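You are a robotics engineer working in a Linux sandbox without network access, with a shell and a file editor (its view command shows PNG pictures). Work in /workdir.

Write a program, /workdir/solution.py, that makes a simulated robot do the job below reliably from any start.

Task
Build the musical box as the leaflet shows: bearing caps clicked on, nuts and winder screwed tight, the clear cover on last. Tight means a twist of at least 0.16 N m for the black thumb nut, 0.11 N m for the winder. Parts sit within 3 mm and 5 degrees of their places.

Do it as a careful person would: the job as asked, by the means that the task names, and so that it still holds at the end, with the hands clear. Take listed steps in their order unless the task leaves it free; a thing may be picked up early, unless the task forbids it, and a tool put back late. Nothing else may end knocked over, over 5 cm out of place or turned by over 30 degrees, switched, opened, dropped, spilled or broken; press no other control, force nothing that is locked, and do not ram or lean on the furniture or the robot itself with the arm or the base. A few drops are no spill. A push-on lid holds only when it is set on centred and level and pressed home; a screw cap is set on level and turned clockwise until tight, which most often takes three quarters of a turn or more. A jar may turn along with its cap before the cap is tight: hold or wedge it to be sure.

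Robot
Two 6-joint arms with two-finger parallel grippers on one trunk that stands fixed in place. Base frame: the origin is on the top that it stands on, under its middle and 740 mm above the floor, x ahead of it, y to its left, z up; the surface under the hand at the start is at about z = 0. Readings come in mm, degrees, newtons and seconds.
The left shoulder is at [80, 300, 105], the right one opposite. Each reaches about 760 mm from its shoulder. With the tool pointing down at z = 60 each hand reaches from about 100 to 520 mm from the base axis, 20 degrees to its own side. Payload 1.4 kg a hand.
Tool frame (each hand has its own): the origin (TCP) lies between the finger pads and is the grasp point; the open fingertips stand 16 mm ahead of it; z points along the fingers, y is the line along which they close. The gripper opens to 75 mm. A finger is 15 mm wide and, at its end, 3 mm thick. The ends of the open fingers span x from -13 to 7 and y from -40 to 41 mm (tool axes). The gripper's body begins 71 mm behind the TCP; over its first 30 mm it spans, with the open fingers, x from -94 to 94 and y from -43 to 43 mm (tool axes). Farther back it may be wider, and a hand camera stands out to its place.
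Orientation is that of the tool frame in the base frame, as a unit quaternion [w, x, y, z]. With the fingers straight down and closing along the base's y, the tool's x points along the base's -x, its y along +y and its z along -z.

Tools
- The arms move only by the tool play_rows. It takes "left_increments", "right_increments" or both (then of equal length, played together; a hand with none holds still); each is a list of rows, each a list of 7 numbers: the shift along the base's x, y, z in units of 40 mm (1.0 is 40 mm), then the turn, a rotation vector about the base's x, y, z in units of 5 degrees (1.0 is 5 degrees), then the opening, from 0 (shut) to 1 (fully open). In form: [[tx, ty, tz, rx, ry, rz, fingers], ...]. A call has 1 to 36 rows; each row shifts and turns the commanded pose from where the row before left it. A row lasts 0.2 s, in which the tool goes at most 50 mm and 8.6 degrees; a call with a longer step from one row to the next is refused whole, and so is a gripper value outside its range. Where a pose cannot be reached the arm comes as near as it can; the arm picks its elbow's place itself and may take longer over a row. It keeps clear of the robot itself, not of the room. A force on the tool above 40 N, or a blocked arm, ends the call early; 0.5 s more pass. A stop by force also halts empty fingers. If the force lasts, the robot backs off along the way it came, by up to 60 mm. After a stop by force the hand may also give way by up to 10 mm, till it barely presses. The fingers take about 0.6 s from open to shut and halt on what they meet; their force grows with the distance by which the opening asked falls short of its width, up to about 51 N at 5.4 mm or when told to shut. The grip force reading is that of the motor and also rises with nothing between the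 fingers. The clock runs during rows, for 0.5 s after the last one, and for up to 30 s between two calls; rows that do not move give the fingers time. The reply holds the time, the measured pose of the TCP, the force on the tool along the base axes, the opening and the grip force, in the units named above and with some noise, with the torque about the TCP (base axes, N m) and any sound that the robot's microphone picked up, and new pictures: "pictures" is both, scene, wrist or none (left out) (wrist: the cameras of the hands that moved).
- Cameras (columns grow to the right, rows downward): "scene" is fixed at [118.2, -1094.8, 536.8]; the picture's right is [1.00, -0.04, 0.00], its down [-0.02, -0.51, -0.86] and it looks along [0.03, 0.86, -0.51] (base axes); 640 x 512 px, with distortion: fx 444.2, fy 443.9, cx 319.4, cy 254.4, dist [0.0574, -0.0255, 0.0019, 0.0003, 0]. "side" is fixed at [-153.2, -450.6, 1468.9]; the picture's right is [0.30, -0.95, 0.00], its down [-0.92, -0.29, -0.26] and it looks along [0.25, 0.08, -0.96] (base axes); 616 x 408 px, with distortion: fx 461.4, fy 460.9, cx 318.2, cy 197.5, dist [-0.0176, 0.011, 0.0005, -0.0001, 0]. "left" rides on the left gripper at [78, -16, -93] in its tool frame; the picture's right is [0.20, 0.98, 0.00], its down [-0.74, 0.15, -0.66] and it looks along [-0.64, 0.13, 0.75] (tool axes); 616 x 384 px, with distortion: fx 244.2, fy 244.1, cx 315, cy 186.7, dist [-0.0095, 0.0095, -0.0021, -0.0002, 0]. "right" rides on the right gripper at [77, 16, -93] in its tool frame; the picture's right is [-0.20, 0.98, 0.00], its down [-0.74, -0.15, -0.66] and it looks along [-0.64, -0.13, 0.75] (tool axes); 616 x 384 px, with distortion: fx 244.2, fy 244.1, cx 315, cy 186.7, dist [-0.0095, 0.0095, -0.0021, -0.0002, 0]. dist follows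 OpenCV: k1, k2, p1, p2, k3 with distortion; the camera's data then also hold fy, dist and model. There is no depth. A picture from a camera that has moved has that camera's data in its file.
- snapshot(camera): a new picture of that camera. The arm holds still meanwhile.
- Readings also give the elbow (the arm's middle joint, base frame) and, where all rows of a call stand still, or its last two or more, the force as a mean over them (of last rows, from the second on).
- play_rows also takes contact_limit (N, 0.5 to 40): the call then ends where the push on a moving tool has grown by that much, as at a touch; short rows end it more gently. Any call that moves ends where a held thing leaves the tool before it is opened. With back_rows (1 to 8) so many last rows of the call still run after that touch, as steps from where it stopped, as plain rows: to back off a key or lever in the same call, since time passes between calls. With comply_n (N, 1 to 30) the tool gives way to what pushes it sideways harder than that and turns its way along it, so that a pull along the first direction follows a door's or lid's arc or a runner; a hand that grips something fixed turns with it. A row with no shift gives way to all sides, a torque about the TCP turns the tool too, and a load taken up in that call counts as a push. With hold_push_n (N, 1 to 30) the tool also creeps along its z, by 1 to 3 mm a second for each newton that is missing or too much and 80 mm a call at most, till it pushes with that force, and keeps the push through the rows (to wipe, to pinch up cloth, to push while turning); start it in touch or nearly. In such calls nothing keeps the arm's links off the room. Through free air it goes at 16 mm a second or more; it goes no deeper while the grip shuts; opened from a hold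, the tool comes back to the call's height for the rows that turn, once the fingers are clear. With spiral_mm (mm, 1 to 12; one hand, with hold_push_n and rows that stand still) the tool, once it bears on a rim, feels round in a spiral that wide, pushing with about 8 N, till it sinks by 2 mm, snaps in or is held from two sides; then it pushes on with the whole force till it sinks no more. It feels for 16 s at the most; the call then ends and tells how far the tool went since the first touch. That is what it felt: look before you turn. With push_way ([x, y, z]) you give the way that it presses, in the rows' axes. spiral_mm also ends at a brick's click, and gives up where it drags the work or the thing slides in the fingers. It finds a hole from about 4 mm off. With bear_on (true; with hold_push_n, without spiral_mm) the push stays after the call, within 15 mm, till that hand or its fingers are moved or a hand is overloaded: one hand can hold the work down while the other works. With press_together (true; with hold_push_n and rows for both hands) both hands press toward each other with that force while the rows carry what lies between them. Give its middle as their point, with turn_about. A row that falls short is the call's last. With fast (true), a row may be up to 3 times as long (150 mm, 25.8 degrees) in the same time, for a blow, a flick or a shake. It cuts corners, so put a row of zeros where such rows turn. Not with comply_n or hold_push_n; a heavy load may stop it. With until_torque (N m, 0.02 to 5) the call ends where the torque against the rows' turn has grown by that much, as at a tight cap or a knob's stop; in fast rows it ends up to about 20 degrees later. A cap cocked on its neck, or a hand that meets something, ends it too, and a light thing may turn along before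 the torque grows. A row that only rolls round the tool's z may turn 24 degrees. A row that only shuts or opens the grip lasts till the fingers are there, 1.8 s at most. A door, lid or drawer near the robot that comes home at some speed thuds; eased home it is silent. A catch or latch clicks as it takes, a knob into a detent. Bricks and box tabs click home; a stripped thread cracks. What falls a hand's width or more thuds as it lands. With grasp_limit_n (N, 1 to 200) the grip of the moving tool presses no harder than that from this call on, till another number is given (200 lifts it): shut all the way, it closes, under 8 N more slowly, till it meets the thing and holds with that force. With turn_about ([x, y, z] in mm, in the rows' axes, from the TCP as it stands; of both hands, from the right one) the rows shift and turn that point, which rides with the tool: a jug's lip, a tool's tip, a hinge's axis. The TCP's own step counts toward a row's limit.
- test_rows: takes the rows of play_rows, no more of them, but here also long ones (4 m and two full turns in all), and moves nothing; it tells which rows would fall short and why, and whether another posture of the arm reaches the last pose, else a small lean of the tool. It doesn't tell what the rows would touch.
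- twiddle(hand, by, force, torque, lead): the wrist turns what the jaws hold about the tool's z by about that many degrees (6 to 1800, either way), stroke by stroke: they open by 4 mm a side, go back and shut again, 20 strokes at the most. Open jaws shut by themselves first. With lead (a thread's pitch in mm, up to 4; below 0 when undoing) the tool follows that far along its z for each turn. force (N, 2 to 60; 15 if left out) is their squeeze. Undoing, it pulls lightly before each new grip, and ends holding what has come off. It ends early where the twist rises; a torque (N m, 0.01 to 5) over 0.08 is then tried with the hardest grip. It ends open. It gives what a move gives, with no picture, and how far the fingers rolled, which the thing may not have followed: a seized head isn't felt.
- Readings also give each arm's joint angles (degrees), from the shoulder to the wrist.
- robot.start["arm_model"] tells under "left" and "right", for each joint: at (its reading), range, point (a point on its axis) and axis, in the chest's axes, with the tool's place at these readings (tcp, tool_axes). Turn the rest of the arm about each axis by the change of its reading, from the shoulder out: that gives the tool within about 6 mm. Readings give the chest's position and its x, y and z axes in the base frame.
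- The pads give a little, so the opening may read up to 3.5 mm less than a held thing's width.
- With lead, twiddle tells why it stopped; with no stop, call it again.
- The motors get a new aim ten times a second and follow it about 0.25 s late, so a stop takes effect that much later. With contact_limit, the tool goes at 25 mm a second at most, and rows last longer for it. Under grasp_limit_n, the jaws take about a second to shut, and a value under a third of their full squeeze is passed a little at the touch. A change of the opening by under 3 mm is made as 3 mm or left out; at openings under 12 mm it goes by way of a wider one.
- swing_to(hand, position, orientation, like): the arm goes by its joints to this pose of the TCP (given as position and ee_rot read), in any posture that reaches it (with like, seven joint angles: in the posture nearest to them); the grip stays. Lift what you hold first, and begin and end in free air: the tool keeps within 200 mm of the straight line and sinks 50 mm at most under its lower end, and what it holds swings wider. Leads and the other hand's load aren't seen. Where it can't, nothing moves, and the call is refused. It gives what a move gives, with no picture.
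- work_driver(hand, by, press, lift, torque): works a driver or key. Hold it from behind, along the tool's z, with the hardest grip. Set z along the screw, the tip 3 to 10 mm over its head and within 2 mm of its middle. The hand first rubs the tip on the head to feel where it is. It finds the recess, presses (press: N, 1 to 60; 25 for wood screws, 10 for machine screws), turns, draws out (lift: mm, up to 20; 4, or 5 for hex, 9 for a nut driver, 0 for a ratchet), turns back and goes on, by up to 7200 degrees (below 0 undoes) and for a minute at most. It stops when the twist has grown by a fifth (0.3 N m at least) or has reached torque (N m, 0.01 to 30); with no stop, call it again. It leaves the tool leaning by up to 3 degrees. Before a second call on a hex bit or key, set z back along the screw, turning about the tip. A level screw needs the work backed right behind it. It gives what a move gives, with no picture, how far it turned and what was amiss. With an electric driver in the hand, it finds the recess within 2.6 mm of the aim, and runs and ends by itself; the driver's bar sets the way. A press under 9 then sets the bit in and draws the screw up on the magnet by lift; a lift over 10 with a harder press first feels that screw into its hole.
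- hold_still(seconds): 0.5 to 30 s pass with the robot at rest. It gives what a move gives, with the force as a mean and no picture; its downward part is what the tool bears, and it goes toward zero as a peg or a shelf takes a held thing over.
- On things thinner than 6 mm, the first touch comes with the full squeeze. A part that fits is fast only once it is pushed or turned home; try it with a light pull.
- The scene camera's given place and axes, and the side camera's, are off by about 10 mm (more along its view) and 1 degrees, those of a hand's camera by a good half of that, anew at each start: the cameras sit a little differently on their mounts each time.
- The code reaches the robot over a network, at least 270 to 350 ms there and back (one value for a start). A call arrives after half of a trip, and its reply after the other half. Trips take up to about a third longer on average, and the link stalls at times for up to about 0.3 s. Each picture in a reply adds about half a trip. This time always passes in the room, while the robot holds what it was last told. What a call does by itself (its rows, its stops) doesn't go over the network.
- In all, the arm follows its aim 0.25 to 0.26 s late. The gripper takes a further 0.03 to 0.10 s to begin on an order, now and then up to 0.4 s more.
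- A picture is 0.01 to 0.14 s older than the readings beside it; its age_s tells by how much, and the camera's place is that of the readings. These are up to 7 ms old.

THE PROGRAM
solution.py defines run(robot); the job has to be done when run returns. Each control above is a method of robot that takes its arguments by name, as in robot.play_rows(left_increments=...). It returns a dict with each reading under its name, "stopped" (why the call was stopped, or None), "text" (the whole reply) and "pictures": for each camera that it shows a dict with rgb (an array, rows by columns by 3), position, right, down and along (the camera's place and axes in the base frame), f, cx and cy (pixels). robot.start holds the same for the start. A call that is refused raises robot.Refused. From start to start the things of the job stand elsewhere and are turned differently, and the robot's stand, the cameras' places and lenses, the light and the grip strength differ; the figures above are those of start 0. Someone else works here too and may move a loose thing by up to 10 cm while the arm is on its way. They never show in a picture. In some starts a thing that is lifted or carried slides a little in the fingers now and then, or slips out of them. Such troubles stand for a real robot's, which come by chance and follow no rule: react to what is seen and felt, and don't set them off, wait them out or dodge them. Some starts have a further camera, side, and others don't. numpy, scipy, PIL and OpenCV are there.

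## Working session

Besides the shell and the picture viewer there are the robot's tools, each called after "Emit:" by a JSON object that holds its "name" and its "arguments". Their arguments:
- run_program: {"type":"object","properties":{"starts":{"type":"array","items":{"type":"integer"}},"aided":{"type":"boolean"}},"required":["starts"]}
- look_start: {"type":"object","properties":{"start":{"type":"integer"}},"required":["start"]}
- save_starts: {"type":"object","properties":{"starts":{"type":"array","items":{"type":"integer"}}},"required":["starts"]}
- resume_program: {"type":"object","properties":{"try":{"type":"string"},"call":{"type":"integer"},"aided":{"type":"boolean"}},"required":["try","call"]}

Start 0 reads:
t: 0.0
left_position: [399.1, 298.0, 124.8]
left_ee_rot: [0.002, -0.002, 1.0, -0.001]
left_ft_force: [-0.4, 0.5, -0.6]
left_torque: [0.02, -0.04, -0.01]
left_finger_gap: 74.9
left_grasp_force: 0.1
left_joint angles: [0.2, 24.8, 0.0, 74.3, 80.7, 89.9, 0.4]
left_elbow: [191.1, 298.8, 345.0]
right_position: [399.2, -298.0, 131.0]
right_ee_rot: [0.003, 0.004, 1.0, 0.001]
right_ft_force: [0.5, -0.1, -1.3]
right_torque: [0.0, -0.01, 0.0]
right_finger_gap: 74.9
right_grasp_force: 0.0
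right_joint angles: [0.2, 24.9, 0.0, 72.7, 82.1, 89.9, 0.7]
right_elbow: [190.9, -300.1, 344.0]
chest position: [0.0, 0.2, 104.9]
chest axes: [[1.0, 0.0, 0.0], [0.0, 1.0, 0.0], [0.0, 0.0, 1.0]]
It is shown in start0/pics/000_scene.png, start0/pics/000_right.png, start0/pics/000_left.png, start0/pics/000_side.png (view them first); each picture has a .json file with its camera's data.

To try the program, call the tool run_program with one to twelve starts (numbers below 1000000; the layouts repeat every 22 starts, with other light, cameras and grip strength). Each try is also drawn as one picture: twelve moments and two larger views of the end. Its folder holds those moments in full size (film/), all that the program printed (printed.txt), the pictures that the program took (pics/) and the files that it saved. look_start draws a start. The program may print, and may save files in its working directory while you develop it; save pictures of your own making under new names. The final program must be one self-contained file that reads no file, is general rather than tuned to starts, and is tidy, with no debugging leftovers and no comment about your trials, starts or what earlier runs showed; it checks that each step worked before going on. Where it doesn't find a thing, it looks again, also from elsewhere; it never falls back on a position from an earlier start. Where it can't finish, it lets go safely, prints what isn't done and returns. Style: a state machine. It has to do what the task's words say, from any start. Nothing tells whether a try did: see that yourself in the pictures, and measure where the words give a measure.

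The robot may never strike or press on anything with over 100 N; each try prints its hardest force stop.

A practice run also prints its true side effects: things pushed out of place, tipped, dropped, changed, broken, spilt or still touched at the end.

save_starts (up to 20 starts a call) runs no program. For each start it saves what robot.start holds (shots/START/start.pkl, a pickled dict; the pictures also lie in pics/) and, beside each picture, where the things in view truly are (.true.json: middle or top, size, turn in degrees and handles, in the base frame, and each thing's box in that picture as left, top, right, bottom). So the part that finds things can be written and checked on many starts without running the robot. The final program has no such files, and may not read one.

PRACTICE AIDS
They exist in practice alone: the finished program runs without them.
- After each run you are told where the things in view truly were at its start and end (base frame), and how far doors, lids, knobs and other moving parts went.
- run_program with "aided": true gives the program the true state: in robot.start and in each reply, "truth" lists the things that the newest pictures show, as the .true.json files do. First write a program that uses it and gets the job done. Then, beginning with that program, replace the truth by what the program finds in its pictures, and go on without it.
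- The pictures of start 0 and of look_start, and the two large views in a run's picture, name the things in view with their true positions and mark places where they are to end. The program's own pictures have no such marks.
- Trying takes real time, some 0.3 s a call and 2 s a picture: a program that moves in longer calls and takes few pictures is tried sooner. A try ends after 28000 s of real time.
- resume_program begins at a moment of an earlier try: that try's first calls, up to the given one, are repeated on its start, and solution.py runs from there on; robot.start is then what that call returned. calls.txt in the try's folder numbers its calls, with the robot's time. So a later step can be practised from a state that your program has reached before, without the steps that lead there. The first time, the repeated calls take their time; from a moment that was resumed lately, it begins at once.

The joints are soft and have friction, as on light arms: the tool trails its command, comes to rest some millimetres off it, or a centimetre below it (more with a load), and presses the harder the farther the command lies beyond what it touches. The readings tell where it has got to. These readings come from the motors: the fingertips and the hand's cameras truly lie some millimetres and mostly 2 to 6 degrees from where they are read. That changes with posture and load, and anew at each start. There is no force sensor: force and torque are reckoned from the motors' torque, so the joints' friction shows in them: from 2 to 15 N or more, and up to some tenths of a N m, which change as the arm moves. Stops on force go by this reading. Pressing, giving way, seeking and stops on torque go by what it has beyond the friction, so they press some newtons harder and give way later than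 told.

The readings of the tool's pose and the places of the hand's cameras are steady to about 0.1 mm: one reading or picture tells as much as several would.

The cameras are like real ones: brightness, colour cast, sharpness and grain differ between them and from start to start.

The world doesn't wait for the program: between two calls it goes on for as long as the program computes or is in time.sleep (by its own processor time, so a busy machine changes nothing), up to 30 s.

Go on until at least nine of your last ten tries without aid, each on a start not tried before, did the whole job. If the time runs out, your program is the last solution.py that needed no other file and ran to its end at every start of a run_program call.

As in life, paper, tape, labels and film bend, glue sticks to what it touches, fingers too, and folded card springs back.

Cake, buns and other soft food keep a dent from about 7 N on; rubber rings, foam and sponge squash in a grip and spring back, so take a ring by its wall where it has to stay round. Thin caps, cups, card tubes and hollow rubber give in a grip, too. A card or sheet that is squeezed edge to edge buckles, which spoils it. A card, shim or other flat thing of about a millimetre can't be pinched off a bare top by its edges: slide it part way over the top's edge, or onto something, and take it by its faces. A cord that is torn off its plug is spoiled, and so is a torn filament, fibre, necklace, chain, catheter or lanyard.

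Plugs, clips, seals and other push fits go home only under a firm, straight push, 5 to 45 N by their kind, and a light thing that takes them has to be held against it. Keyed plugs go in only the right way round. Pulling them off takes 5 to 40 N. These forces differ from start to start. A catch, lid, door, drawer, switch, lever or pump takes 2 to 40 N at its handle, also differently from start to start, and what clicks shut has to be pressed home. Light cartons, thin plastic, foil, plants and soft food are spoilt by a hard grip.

```bash
cd /workdir; ls -laR . | head -50; nproc; free -g; python3 -V; pip list 2>/dev/null
```

```text
.:
total 16
drwxr-xr-x  4 agent agent 4096 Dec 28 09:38 .
drwxr-xr-x 22 root  root  4096 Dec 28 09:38 ..
drwxr-xr-x  2 agent agent 4096 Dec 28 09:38 pics
drwxr-xr-x  3 agent agent 4096 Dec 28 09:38 start0

./pics:
total 8
drwxr-xr-x 2 agent agent 4096 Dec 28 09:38 .
drwxr-xr-x 4 agent agent 4096 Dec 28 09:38 ..

./start0:
total 12
drwxr-xr-x 3 agent agent 4096 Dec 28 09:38 .
drwxr-xr-x 4 agent agent 4096 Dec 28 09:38 ..
drwxr-xr-x 2 agent agent 4096 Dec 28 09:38 pics

./start0/pics:
total 1580
drwxr-xr-x 2 agent agent   4096 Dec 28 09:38 .
drwxr-xr-x 3 agent agent   4096 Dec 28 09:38 ..
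-rw-r--r-- 1 agent agent    276 Jan  1  1970 000_left.json
-rw-r--r-- 1 agent agent 353669 Jan  1  1970 000_left.png
-rw-r--r-- 1 agent agent    277 Jan  1  1970 000_right.json
-rw-r--r-- 1 agent agent 288323 Jan  1  1970 000_right.png
-rw-r--r-- 1 agent agent    273 Jan  1  1970 000_scene.json
-rw-r--r-- 1 agent agent 559287 Jan  1  1970 000_scene.png
-rw-r--r-- 1 agent agent    276 Jan  1  1970 000_side.json
-rw-r--r-- 1 agent agent 383463 Jan  1  1970 000_side.png
2
               total        used        free      shared  buff/cache   available
Mem:               3           0           3           0           0           3
Swap:              0           0           0
Python 3.13.15
```

View /workdir/start0/pics/000_scene.png

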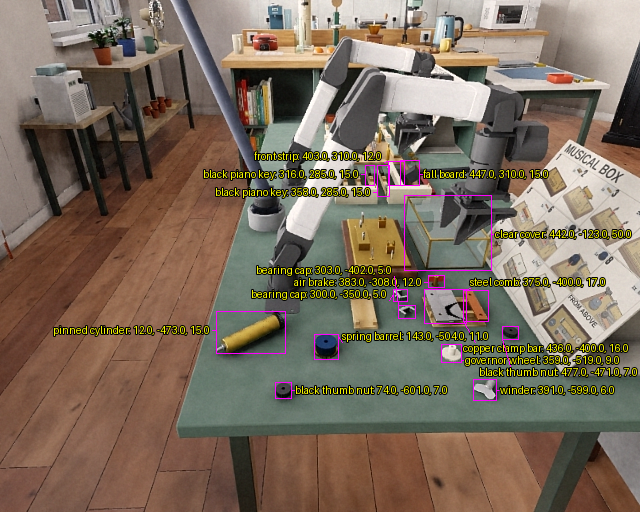

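View /workdir/start0/pics/000_right.png

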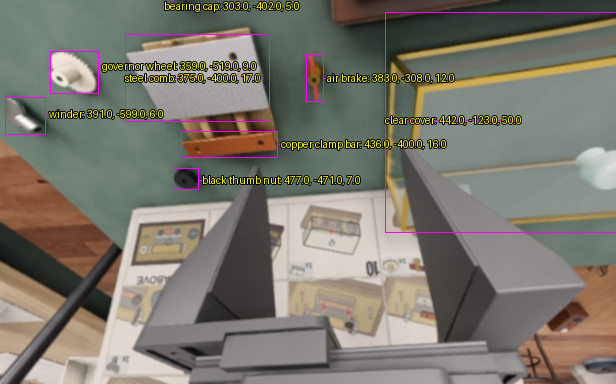

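View /workdir/start0/pics/000_left.png

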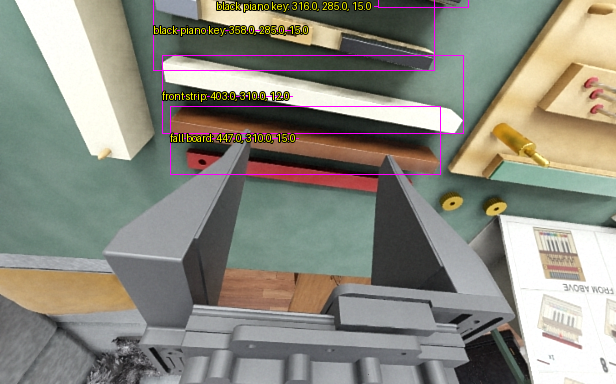

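View /workdir/start0/pics/000_side.png

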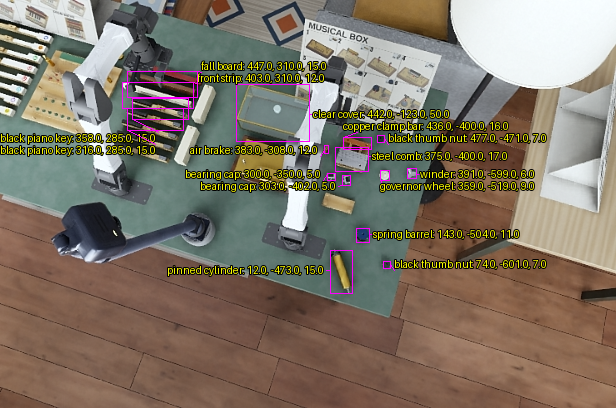

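Emit:
{"name": "save_starts", "arguments": {"starts": [0,1,2,3,4,5,6,7,8,9,10,11,12,13,14,15,16,17,18,19]}}

```text
shots/0: start.pkl, pics/000_scene.true.json, pics/000_right.true.json, pics/000_left.true.json, pics/000_side.true.json
shots/1: start.pkl, pics/000_scene.true.json, pics/000_right.true.json, pics/000_left.true.json, pics/000_side.true.json
shots/2: start.pkl, pics/000_scene.true.json, pics/000_right.true.json, pics/000_left.true.json, pics/000_side.true.json
shots/3: start.pkl, pics/000_scene.true.json, pics/000_right.true.json, pics/000_left.true.json, pics/000_side.true.json
shots/4: start.pkl, pics/000_scene.true.json, pics/000_right.true.json, pics/000_left.true.json, pics/000_side.true.json
shots/5: start.pkl, pics/000_scene.true.json, pics/000_right.true.json, pics/000_left.true.json, pics/000_side.true.json
shots/6: start.pkl, pics/000_scene.true.json, pics/000_right.true.json, pics/000_left.true.json, pics/000_side.true.json
shots/7: start.pkl, pics/000_scene.true.json, pics/000_right.true.json, pics/000_left.true.json, pics/000_side.true.json
shots/8: start.pkl, pics/000_scene.true.json, pics/000_right.true.json, pics/000_left.true.json, pics/000_side.true.json
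shots/9: start.pkl, pics/000_scene.true.json, pics/000_right.true.json, pics/000_left.true.json, pics/000_side.true.json
shots/10: start.pkl, pics/000_scene.true.json, pics/000_right.true.json, pics/000_left.true.json, pics/000_side.true.json
shots/11: start.pkl, pics/000_scene.true.json, pics/000_right.true.json, pics/000_left.true.json, pics/000_side.true.json
shots/12: start.pkl, pics/000_scene.true.json, pics/000_right.true.json, pics/000_left.true.json, pics/000_side.true.json
shots/13: start.pkl, pics/000_scene.true.json, pics/000_right.true.json, pics/000_left.true.json, pics/000_side.true.json
shots/14: start.pkl, pics/000_scene.true.json, pics/000_right.true.json, pics/000_left.true.json, pics/000_side.true.json
shots/15: start.pkl, pics/000_scene.true.json, pics/000_right.true.json, pics/000_left.true.json, pics/000_side.true.json
shots/16: start.pkl, pics/000_scene.true.json, pics/000_right.true.json, pics/000_left.true.json, pics/000_side.true.json
shots/17: start.pkl, pics/000_scene.true.json, pics/000_right.true.json, pics/000_left.true.json, pics/000_side.true.json
shots/18: start.pkl, pics/000_scene.true.json, pics/000_right.true.json, pics/000_left.true.json, pics/000_side.true.json
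shots/19: start.pkl, pics/000_scene.true.json, pics/000_right.true.json, pics/000_left.true.json, pics/000_side.true.json
```

```bash
cd /workdir; cat start0/pics/*.json; python3 -c "
import numpy, scipy, cv2, PIL; print(numpy.__version__, scipy.__version__, cv2.__version__, PIL.__version__)"; python3 -c "import matplotlib; print(matplotlib.__version__)"; which gcc g++ cc; ls -R shots | head -40
```

```text
{"position": [321.6, 281.4, 218.2], "right": [-0.2057, 0.9786, -0.0008], "down": [0.7372, 0.1555, 0.6575], "along": [0.6436, 0.1346, -0.7534], "f": 244.2, "cx": 315.0, "cy": 186.7, "fy": 244.1, "dist": [-0.0095, 0.0095, -0.0021, -0.0002, 0], "model": "radial", "age_s": 0.016}{"position": [321.2, -281.2, 223.1], "right": [0.2112, 0.9775, 0.0043], "down": [0.7351, -0.1617, 0.6584], "along": [0.6442, -0.1359, -0.7526], "f": 244.2, "cx": 315.0, "cy": 186.7, "fy": 244.1, "dist": [-0.0095, 0.0095, -0.0021, -0.0002, 0], "model": "radial", "age_s": 0.021}{"position": [118.2, -1094.8, 536.8], "right": [0.9994, -0.0354, 0.0], "down": [-0.0179, -0.5056, -0.8626], "along": [0.0305, 0.862, -0.506], "f": 444.2, "cx": 319.4, "cy": 254.4, "fy": 443.9, "dist": [0.0574, -0.0255, 0.0019, 0.0003, 0], "model": "radial", "age_s": 0.087}{"position": [-153.2, -450.6, 1468.9], "right": [0.2984, -0.9545, 0.0], "down": [-0.9206, -0.2878, -0.2641], "along": [0.2521, 0.0788, -0.9645], "f": 461.4, "cx": 318.2, "cy": 197.5, "fy": 460.9, "dist": [-0.0176, 0.011, 0.0005, -0.0001, 0], "model": "radial", "age_s": 0.055}2.3.5 1.16.1 4.12.0 12.3.0
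shots:
0
1
10
11
12
13
14
15
16
17
18
19
2
3
4
5
6
7
8
9

shots/0:
pics
start.pkl

shots/0/pics:
000_left.json
000_left.png
000_left.true.json
000_right.json
000_right.png
000_right.true.json
000_scene.json
000_scene.png
000_scene.true.json
000_side.json
000_side.png
000_side.true.json
Traceback (most recent call last):
  File "<string>", line 1, in <module>
    import matplotlib; print(matplotlib.__version__)
    ^^^^^^^^^^^^^^^^^
ModuleNotFoundError: No module named 'matplotlib'
which: no gcc in (/usr/local/sbin:/usr/local/bin:/usr/sbin:/usr/bin:/sbin:/bin)
which: no g++ in (/usr/local/sbin:/usr/local/bin:/usr/sbin:/usr/bin:/sbin:/bin)
which: no cc in (/usr/local/sbin:/usr/local/bin:/usr/sbin:/usr/bin:/sbin:/bin)
```

Emit:
{"name": "save_starts", "arguments": {"starts": [20,21,22,23,24,25,26,27,28,29,30,31,32,33,34,35,36,37,38,39]}}

```text
shots/20: start.pkl, pics/000_scene.true.json, pics/000_right.true.json, pics/000_left.true.json, pics/000_side.true.json
shots/21: start.pkl, pics/000_scene.true.json, pics/000_right.true.json, pics/000_left.true.json, pics/000_side.true.json
shots/22: start.pkl, pics/000_scene.true.json, pics/000_right.true.json, pics/000_left.true.json, pics/000_side.true.json
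shots/23: start.pkl, pics/000_scene.true.json, pics/000_right.true.json, pics/000_left.true.json, pics/000_side.true.json
shots/24: start.pkl, pics/000_scene.true.json, pics/000_right.true.json, pics/000_left.true.json, pics/000_side.true.json
shots/25: start.pkl, pics/000_scene.true.json, pics/000_right.true.json, pics/000_left.true.json, pics/000_side.true.json
shots/26: start.pkl, pics/000_scene.true.json, pics/000_right.true.json, pics/000_left.true.json, pics/000_side.true.json
shots/27: start.pkl, pics/000_scene.true.json, pics/000_right.true.json, pics/000_left.true.json, pics/000_side.true.json
shots/28: start.pkl, pics/000_scene.true.json, pics/000_right.true.json, pics/000_left.true.json, pics/000_side.true.json
shots/29: start.pkl, pics/000_scene.true.json, pics/000_right.true.json, pics/000_left.true.json, pics/000_side.true.json
shots/30: start.pkl, pics/000_scene.true.json, pics/000_right.true.json, pics/000_left.true.json, pics/000_side.true.json
shots/31: start.pkl, pics/000_scene.true.json, pics/000_right.true.json, pics/000_left.true.json, pics/000_side.true.json
shots/32: start.pkl, pics/000_scene.true.json, pics/000_right.true.json, pics/000_left.true.json, pics/000_side.true.json
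shots/33: start.pkl, pics/000_scene.true.json, pics/000_right.true.json, pics/000_left.true.json, pics/000_side.true.json
shots/34: start.pkl, pics/000_scene.true.json, pics/000_right.true.json, pics/000_left.true.json, pics/000_side.true.json
shots/35: start.pkl, pics/000_scene.true.json, pics/000_right.true.json, pics/000_left.true.json, pics/000_side.true.json
shots/36: start.pkl, pics/000_scene.true.json, pics/000_right.true.json, pics/000_left.true.json, pics/000_side.true.json
shots/37: start.pkl, pics/000_scene.true.json, pics/000_right.true.json, pics/000_left.true.json, pics/000_side.true.json
shots/38: start.pkl, pics/000_scene.true.json, pics/000_right.true.json, pics/000_left.true.json, pics/000_side.true.json
shots/39: start.pkl, pics/000_scene.true.json, pics/000_right.true.json, pics/000_left.true.json, pics/000_side.true.json
```

```bash
cd /workdir; cat shots/0/pics/000_scene.true.json; echo; cat shots/0/pics/000_side.true.json; echo; python3 -c "
import pickle
d=pickle.load(open('shots/0/start.pkl','rb'))
for k,v in d.items():
    if k=='pictures':
        for c,p in v.items():
            print(c,{a:(b if a!='rgb' else b.shape) for a,b in p.items()})
    else: print(k,':',v)
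"
```

```text
{"time_s": 0.0, "things": [{"name": "pinned cylinder", "centre": [12.0, -473.0, 15.0], "size": [139.0, 34.0, 34.0], "yaw": -144.0, "tilt": 2, "foot_top_z": [-3.0, 34.0], "box": [216, 311, 285, 353]}, {"name": "steel comb", "centre": [375.0, -400.0, 17.0], "size": [100.0, 54.0, 6.0], "yaw": -90.0, "tilt": 0, "foot_top_z": [14.0, 20.0], "box": [424, 289, 466, 323]}, {"name": "copper clamp bar", "centre": [436.0, -400.0, 16.0], "size": [92.0, 18.0, 4.0], "yaw": -90.0, "tilt": 0, "foot_top_z": [14.0, 18.0], "box": [463, 290, 488, 321]}, {"name": "spring barrel", "centre": [143.0, -504.0, 11.0], "size": [41.0, 41.0, 21.0], "yaw": 92.0, "tilt": 0, "foot_top_z": [0.0, 21.0], "box": [314, 334, 338, 359]}, {"name": "governor wheel", "centre": [359.0, -519.0, 9.0], "size": [32.0, 32.0, 18.0], "yaw": 63.0, "tilt": 0, "foot_top_z": [0.0, 18.0], "box": [441, 344, 461, 362]}, {"name": "air brake", "centre": [383.0, -308.0, 12.0], "size": [32.0, 15.0, 24.0], "yaw": -179.0, "tilt": 0, "foot_top_z": [0.0, 24.0], "box": [428, 275, 444, 287]}, {"name": "clear cover", "centre": [442.0, -123.0, 50.0], "size": [240.0, 130.0, 99.0], "yaw": -89.0, "tilt": 0, "foot_top_z": [0.0, 99.0], "box": [404, 195, 491, 270]}, {"name": "bearing cap", "centre": [300.0, -350.0, 5.0], "size": [10.0, 27.0, 21.0], "yaw": -164.0, "tilt": 90, "foot_top_z": [0.0, 10.0], "box": [393, 289, 407, 301]}, {"name": "bearing cap", "centre": [303.0, -402.0, 5.0], "size": [10.0, 27.0, 21.0], "yaw": 122.0, "tilt": 90, "foot_top_z": [0.0, 10.0], "box": [398, 305, 415, 318]}, {"name": "black thumb nut", "centre": [74.0, -601.0, 7.0], "size": [23.0, 23.0, 13.0], "yaw": 31.0, "tilt": 0, "foot_top_z": [0.0, 13.0], "box": [275, 382, 291, 398]}, {"name": "black thumb nut", "centre": [477.0, -471.0, 7.0], "size": [23.0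, 23.0, 13.0], "yaw": 171.0, "tilt": 0, "foot_top_z": [0.0, 13.0], "box": [502, 326, 518, 339]}, {"name": "winder", "centre": [391.0, -599.0, 6.0], "size": [32.0, 12.0, 29.0], "yaw": -48.0, "tilt": 106, "foot_top_z": [-4.0, 15.0], "box": [473, 379, 496, 400]}, {"name": "front strip", "centre": [403.0, 310.0, 12.0], "size": [253.0, 14.0, 24.0], "yaw": -90.0, "tilt": 0, "foot_top_z": [0.0, 24.0], "box": [388, 161, 404, 185]}, {"name": "fall board", "centre": [447.0, 310.0, 15.0], "size": [253.0, 15.0, 30.0], "yaw": -90.0, "tilt": 0, "foot_top_z": [0.0, 30.0], "box": [400, 160, 419, 185]}, {"name": "black piano key", "centre": [358.0, 285.0, 15.0], "size": [12.0, 200.0, 29.0], "yaw": -180.0, "tilt": 0, "foot_top_z": [0.0, 29.0], "box": [377, 165, 389, 196]}, {"name": "black piano key", "centre": [316.0, 285.0, 15.0], "size": [12.0, 200.0, 29.0], "yaw": -180.0, "tilt": 0, "foot_top_z": [0.0, 29.0], "box": [365, 165, 374, 185]}]}
{"time_s": 0.0, "things": [{"name": "pinned cylinder", "centre": [12.0, -473.0, 15.0], "size": [139.0, 34.0, 34.0], "yaw": -144.0, "tilt": 2, "foot_top_z": [-3.0, 34.0], "box": [330, 250, 352, 293]}, {"name": "steel comb", "centre": [375.0, -400.0, 17.0], "size": [100.0, 54.0, 6.0], "yaw": -90.0, "tilt": 0, "foot_top_z": [14.0, 20.0], "box": [335, 147, 368, 171]}, {"name": "copper clamp bar", "centre": [436.0, -400.0, 16.0], "size": [92.0, 18.0, 4.0], "yaw": -90.0, "tilt": 0, "foot_top_z": [14.0, 18.0], "box": [343, 137, 371, 149]}, {"name": "spring barrel", "centre": [143.0, -504.0, 11.0], "size": [41.0, 41.0, 21.0], "yaw": 92.0, "tilt": 0, "foot_top_z": [0.0, 21.0], "box": [356, 228, 369, 242]}, {"name": "governor wheel", "centre": [359.0, -519.0, 9.0], "size": [32.0, 32.0, 18.0], "yaw": 63.0, "tilt": 0, "foot_top_z": [0.0, 18.0], "box": [380, 170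, 389, 180]}, {"name": "air brake", "centre": [383.0, -308.0, 12.0], "size": [32.0, 15.0, 24.0], "yaw": -179.0, "tilt": 0, "foot_top_z": [0.0, 24.0], "box": [324, 145, 328, 153]}, {"name": "clear cover", "centre": [442.0, -123.0, 50.0], "size": [240.0, 130.0, 99.0], "yaw": -89.0, "tilt": 0, "foot_top_z": [0.0, 99.0], "box": [236, 84, 309, 141]}, {"name": "bearing cap", "centre": [300.0, -350.0, 5.0], "size": [10.0, 27.0, 21.0], "yaw": -164.0, "tilt": 90, "foot_top_z": [0.0, 10.0], "box": [327, 173, 335, 180]}, {"name": "bearing cap", "centre": [303.0, -402.0, 5.0], "size": [10.0, 27.0, 21.0], "yaw": 122.0, "tilt": 90, "foot_top_z": [0.0, 10.0], "box": [342, 175, 350, 185]}, {"name": "black thumb nut", "centre": [74.0, -601.0, 7.0], "size": [23.0, 23.0, 13.0], "yaw": 31.0, "tilt": 0, "foot_top_z": [0.0, 13.0], "box": [383, 261, 390, 268]}, {"name": "black thumb nut", "centre": [477.0, -471.0, 7.0], "size": [23.0, 23.0, 13.0], "yaw": 171.0, "tilt": 0, "foot_top_z": [0.0, 13.0], "box": [377, 135, 384, 142]}, {"name": "winder", "centre": [391.0, -599.0, 6.0], "size": [32.0, 12.0, 29.0], "yaw": -48.0, "tilt": 106, "foot_top_z": [-4.0, 15.0], "box": [407, 168, 416, 178]}, {"name": "front strip", "centre": [403.0, 310.0, 12.0], "size": [253.0, 14.0, 24.0], "yaw": -90.0, "tilt": 0, "foot_top_z": [0.0, 24.0], "box": [122, 82, 193, 108]}, {"name": "fall board", "centre": [447.0, 310.0, 15.0], "size": [253.0, 15.0, 30.0], "yaw": -90.0, "tilt": 0, "foot_top_z": [0.0, 30.0], "box": [127, 71, 197, 97]}, {"name": "black piano key", "centre": [358.0, 285.0, 15.0], "size": [12.0, 200.0, 29.0], "yaw": -180.0, "tilt": 0, "foot_top_z": [0.0, 29.0], "box": [132, 98, 188, 119]}, {"name": "black piano key", "centre": [316.0, 285.0, 15.0], "size": [12.0, 200.0, 29.0], "yaw": -180.0, "tilt": 0,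 "foot_top_z": [0.0, 29.0], "box": [127, 108, 183, 130]}]}
stopped : None
text : t: 0.0
left_position: [399.1, 298.0, 124.8]
left_ee_rot: [0.002, -0.002, 1.0, -0.001]
left_ft_force: [-0.4, 0.5, -0.6]
left_torque: [0.02, -0.04, -0.01]
left_finger_gap: 74.9
left_grasp_force: 0.1
left_joint angles: [0.2, 24.8, 0.0, 74.3, 80.7, 89.9, 0.4]
left_elbow: [191.1, 298.8, 345.0]
right_position: [399.2, -298.0, 131.0]
right_ee_rot: [0.003, 0.004, 1.0, 0.001]
right_ft_force: [0.5, -0.1, -1.3]
right_torque: [0.0, -0.01, 0.0]
right_finger_gap: 74.9
right_grasp_force: 0.0
right_joint angles: [0.2, 24.9, 0.0, 72.7, 82.1, 89.9, 0.7]
right_elbow: [190.9, -300.1, 344.0]
chest position: [0.0, 0.2, 104.9]
chest axes: [[1.0, 0.0, 0.0], [0.0, 1.0, 0.0], [0.0, 0.0, 1.0]]
t : 0.0
left_position : [399.1, 298.0, 124.8]
left_ee_rot : [0.002, -0.002, 1.0, -0.001]
left_ft_force : [-0.4, 0.5, -0.6]
left_torque : [0.02, -0.04, -0.01]
left_finger_gap : 74.9
left_grasp_force : 0.1
left_joint angles : [0.2, 24.8, 0.0, 74.3, 80.7, 89.9, 0.4]
left_elbow : [191.1, 298.8, 345.0]
right_position : [399.2, -298.0, 131.0]
right_ee_rot : [0.003, 0.004, 1.0, 0.001]
right_ft_force : [0.5, -0.1, -1.3]
right_torque : [0.0, -0.01, 0.0]
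right_finger_gap : 74.9
right_grasp_force : 0.0
right_joint angles : [0.2, 24.9, 0.0, 72.7, 82.1, 89.9, 0.7]
right_elbow : [190.9, -300.1, 344.0]
chest position : [0.0, 0.2, 104.9]
chest axes : [[1.0, 0.0, 0.0], [0.0, 1.0, 0.0], [0.0, 0.0, 1.0]]
scene {'position': array([  118.2, -1094.8,   536.8]), 'right': array([ 0.9994, -0.0354,  0.    ]), 'down': array([-0.0179, -0.5056, -0.8626]), 'along': array([ 0.0305,  0.862 , -0.506 ]), 'f': 444.2, 'cx': 319.4, 'cy': 254.4, 'fy': 443.9, 'dist': array([ 0.0574, -0.0255,  0.0019,  0.0003,  0.    ]), 'model': 'radial', 'age_s': 0.087, 'rgb': (512, 640, 3)}
right {'position': array([ 321.2, -281.2,  223.1]), 'right': array([0.2112, 0.9775, 0.0043]), 'down': array([ 0.7351, -0.1617,  0.6584]), 'along': array([ 0.6442, -0.1359, -0.7526]), 'f': 244.2, 'cx': 315.0, 'cy': 186.7, 'fy': 244.1, 'dist': array([-0.0095,  0.0095, -0.0021, -0.0002,  0.    ]), 'model': 'radial', 'age_s': 0.021, 'rgb': (384, 616, 3)}
left {'position': array([321.6, 281.4, 218.2]), 'right': array([-2.057e-01,  9.786e-01, -8.000e-04]), 'down': array([0.7372, 0.1555, 0.6575]), 'along': array([ 0.6436,  0.1346, -0.7534]), 'f': 244.2, 'cx': 315.0, 'cy': 186.7, 'fy': 244.1, 'dist': array([-0.0095,  0.0095, -0.0021, -0.0002,  0.    ]), 'model': 'radial', 'age_s': 0.016, 'rgb': (384, 616, 3)}
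side {'position': array([-153.2, -450.6, 1468.9]), 'right': array([ 0.2984, -0.9545,  0.    ]), 'down': array([-0.9206, -0.2878, -0.2641]), 'along': array([ 0.2521,  0.0788, -0.9645]), 'f': 461.4, 'cx': 318.2, 'cy': 197.5, 'fy': 460.9, 'dist': array([-0.0176,  0.011 ,  0.0005, -0.0001,  0.    ]), 'model': 'radial', 'age_s': 0.055, 'rgb': (408, 616, 3)}
arm_model : {'left': {'at': [0.21, 24.8, 0.0, 74.28, 80.75, 89.87, 0.4], 'range': [[-148.0, 173.0], [-88.0, 118.0], [0.0, 0.0], [2.0, 175.0], [-88.0, 88.0], [2.0, 178.0], [-118.0, 118.0]], 'point': [[60.0, 300.0, -40.9], [80.0, 299.9, 0.0], [80.0, 299.9, 0.0], [190.7, 299.5, 239.7], [442.1, 298.5, 260.3], [481.9, 298.4, 186.4], [442.5, 298.5, 151.0]], 'axis': [[0.0, 0.0, -1.0], [0.0037, 1.0, 0.0], [0.0, 0.0, 0.0], [0.0037, 1.0, 0.0], [0.0037, 1.0, 0.0], [1.0, -0.0037, 0.0031], [-0.0031, 0.0022, 1.0]], 'slides': [False, False, False, False, False, False, False], 'tcp': [398.9, 298.1, 19.8], 'tool_axes': [[-1.0, -0.0033, -0.0031], [-0.0032, 1.0, -0.0022], [0.0031, -0.0022, -1.0]]}, 'right': {'at': [0.19, 24.93, 0.0, 72.72, 82.09, 89.88, 0.67], 'range': [[-148.0, 173.0], [-88.0, 118.0], [0.0, 0.0], [2.0, 175.0], [-88.0, 88.0], [2.0, 178.0], [-118.0, 118.0]], 'point': [[60.0, -300.0, -40.9], [80.0, -299.9, 0.0], [80.0, -299.9, 0.0], [191.3, -299.5, 239.4], [442.1, -298.7, 266.3], [481.9, -298.6, 192.5], [442.6, -298.6, 157.0]], 'axis': [[0.0, 0.0, 1.0], [-0.0033, 1.0, 0.0], [0.0, 0.0, 0.0], [-0.0033, 1.0, 0.0], [-0.0033, 1.0, 0.0], [-1.0, -0.0033, -0.0047], [0.0047, 0.0022, -1.0]], 'slides': [False, False, False, False, False, False, False], 'tcp': [399.2, -298.0, 25.8], 'tool_axes': [[-1.0, 0.0084, -0.0046], [0.0084, 1.0, 0.0022], [0.0047, 0.0022, -1.0]]}}
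```

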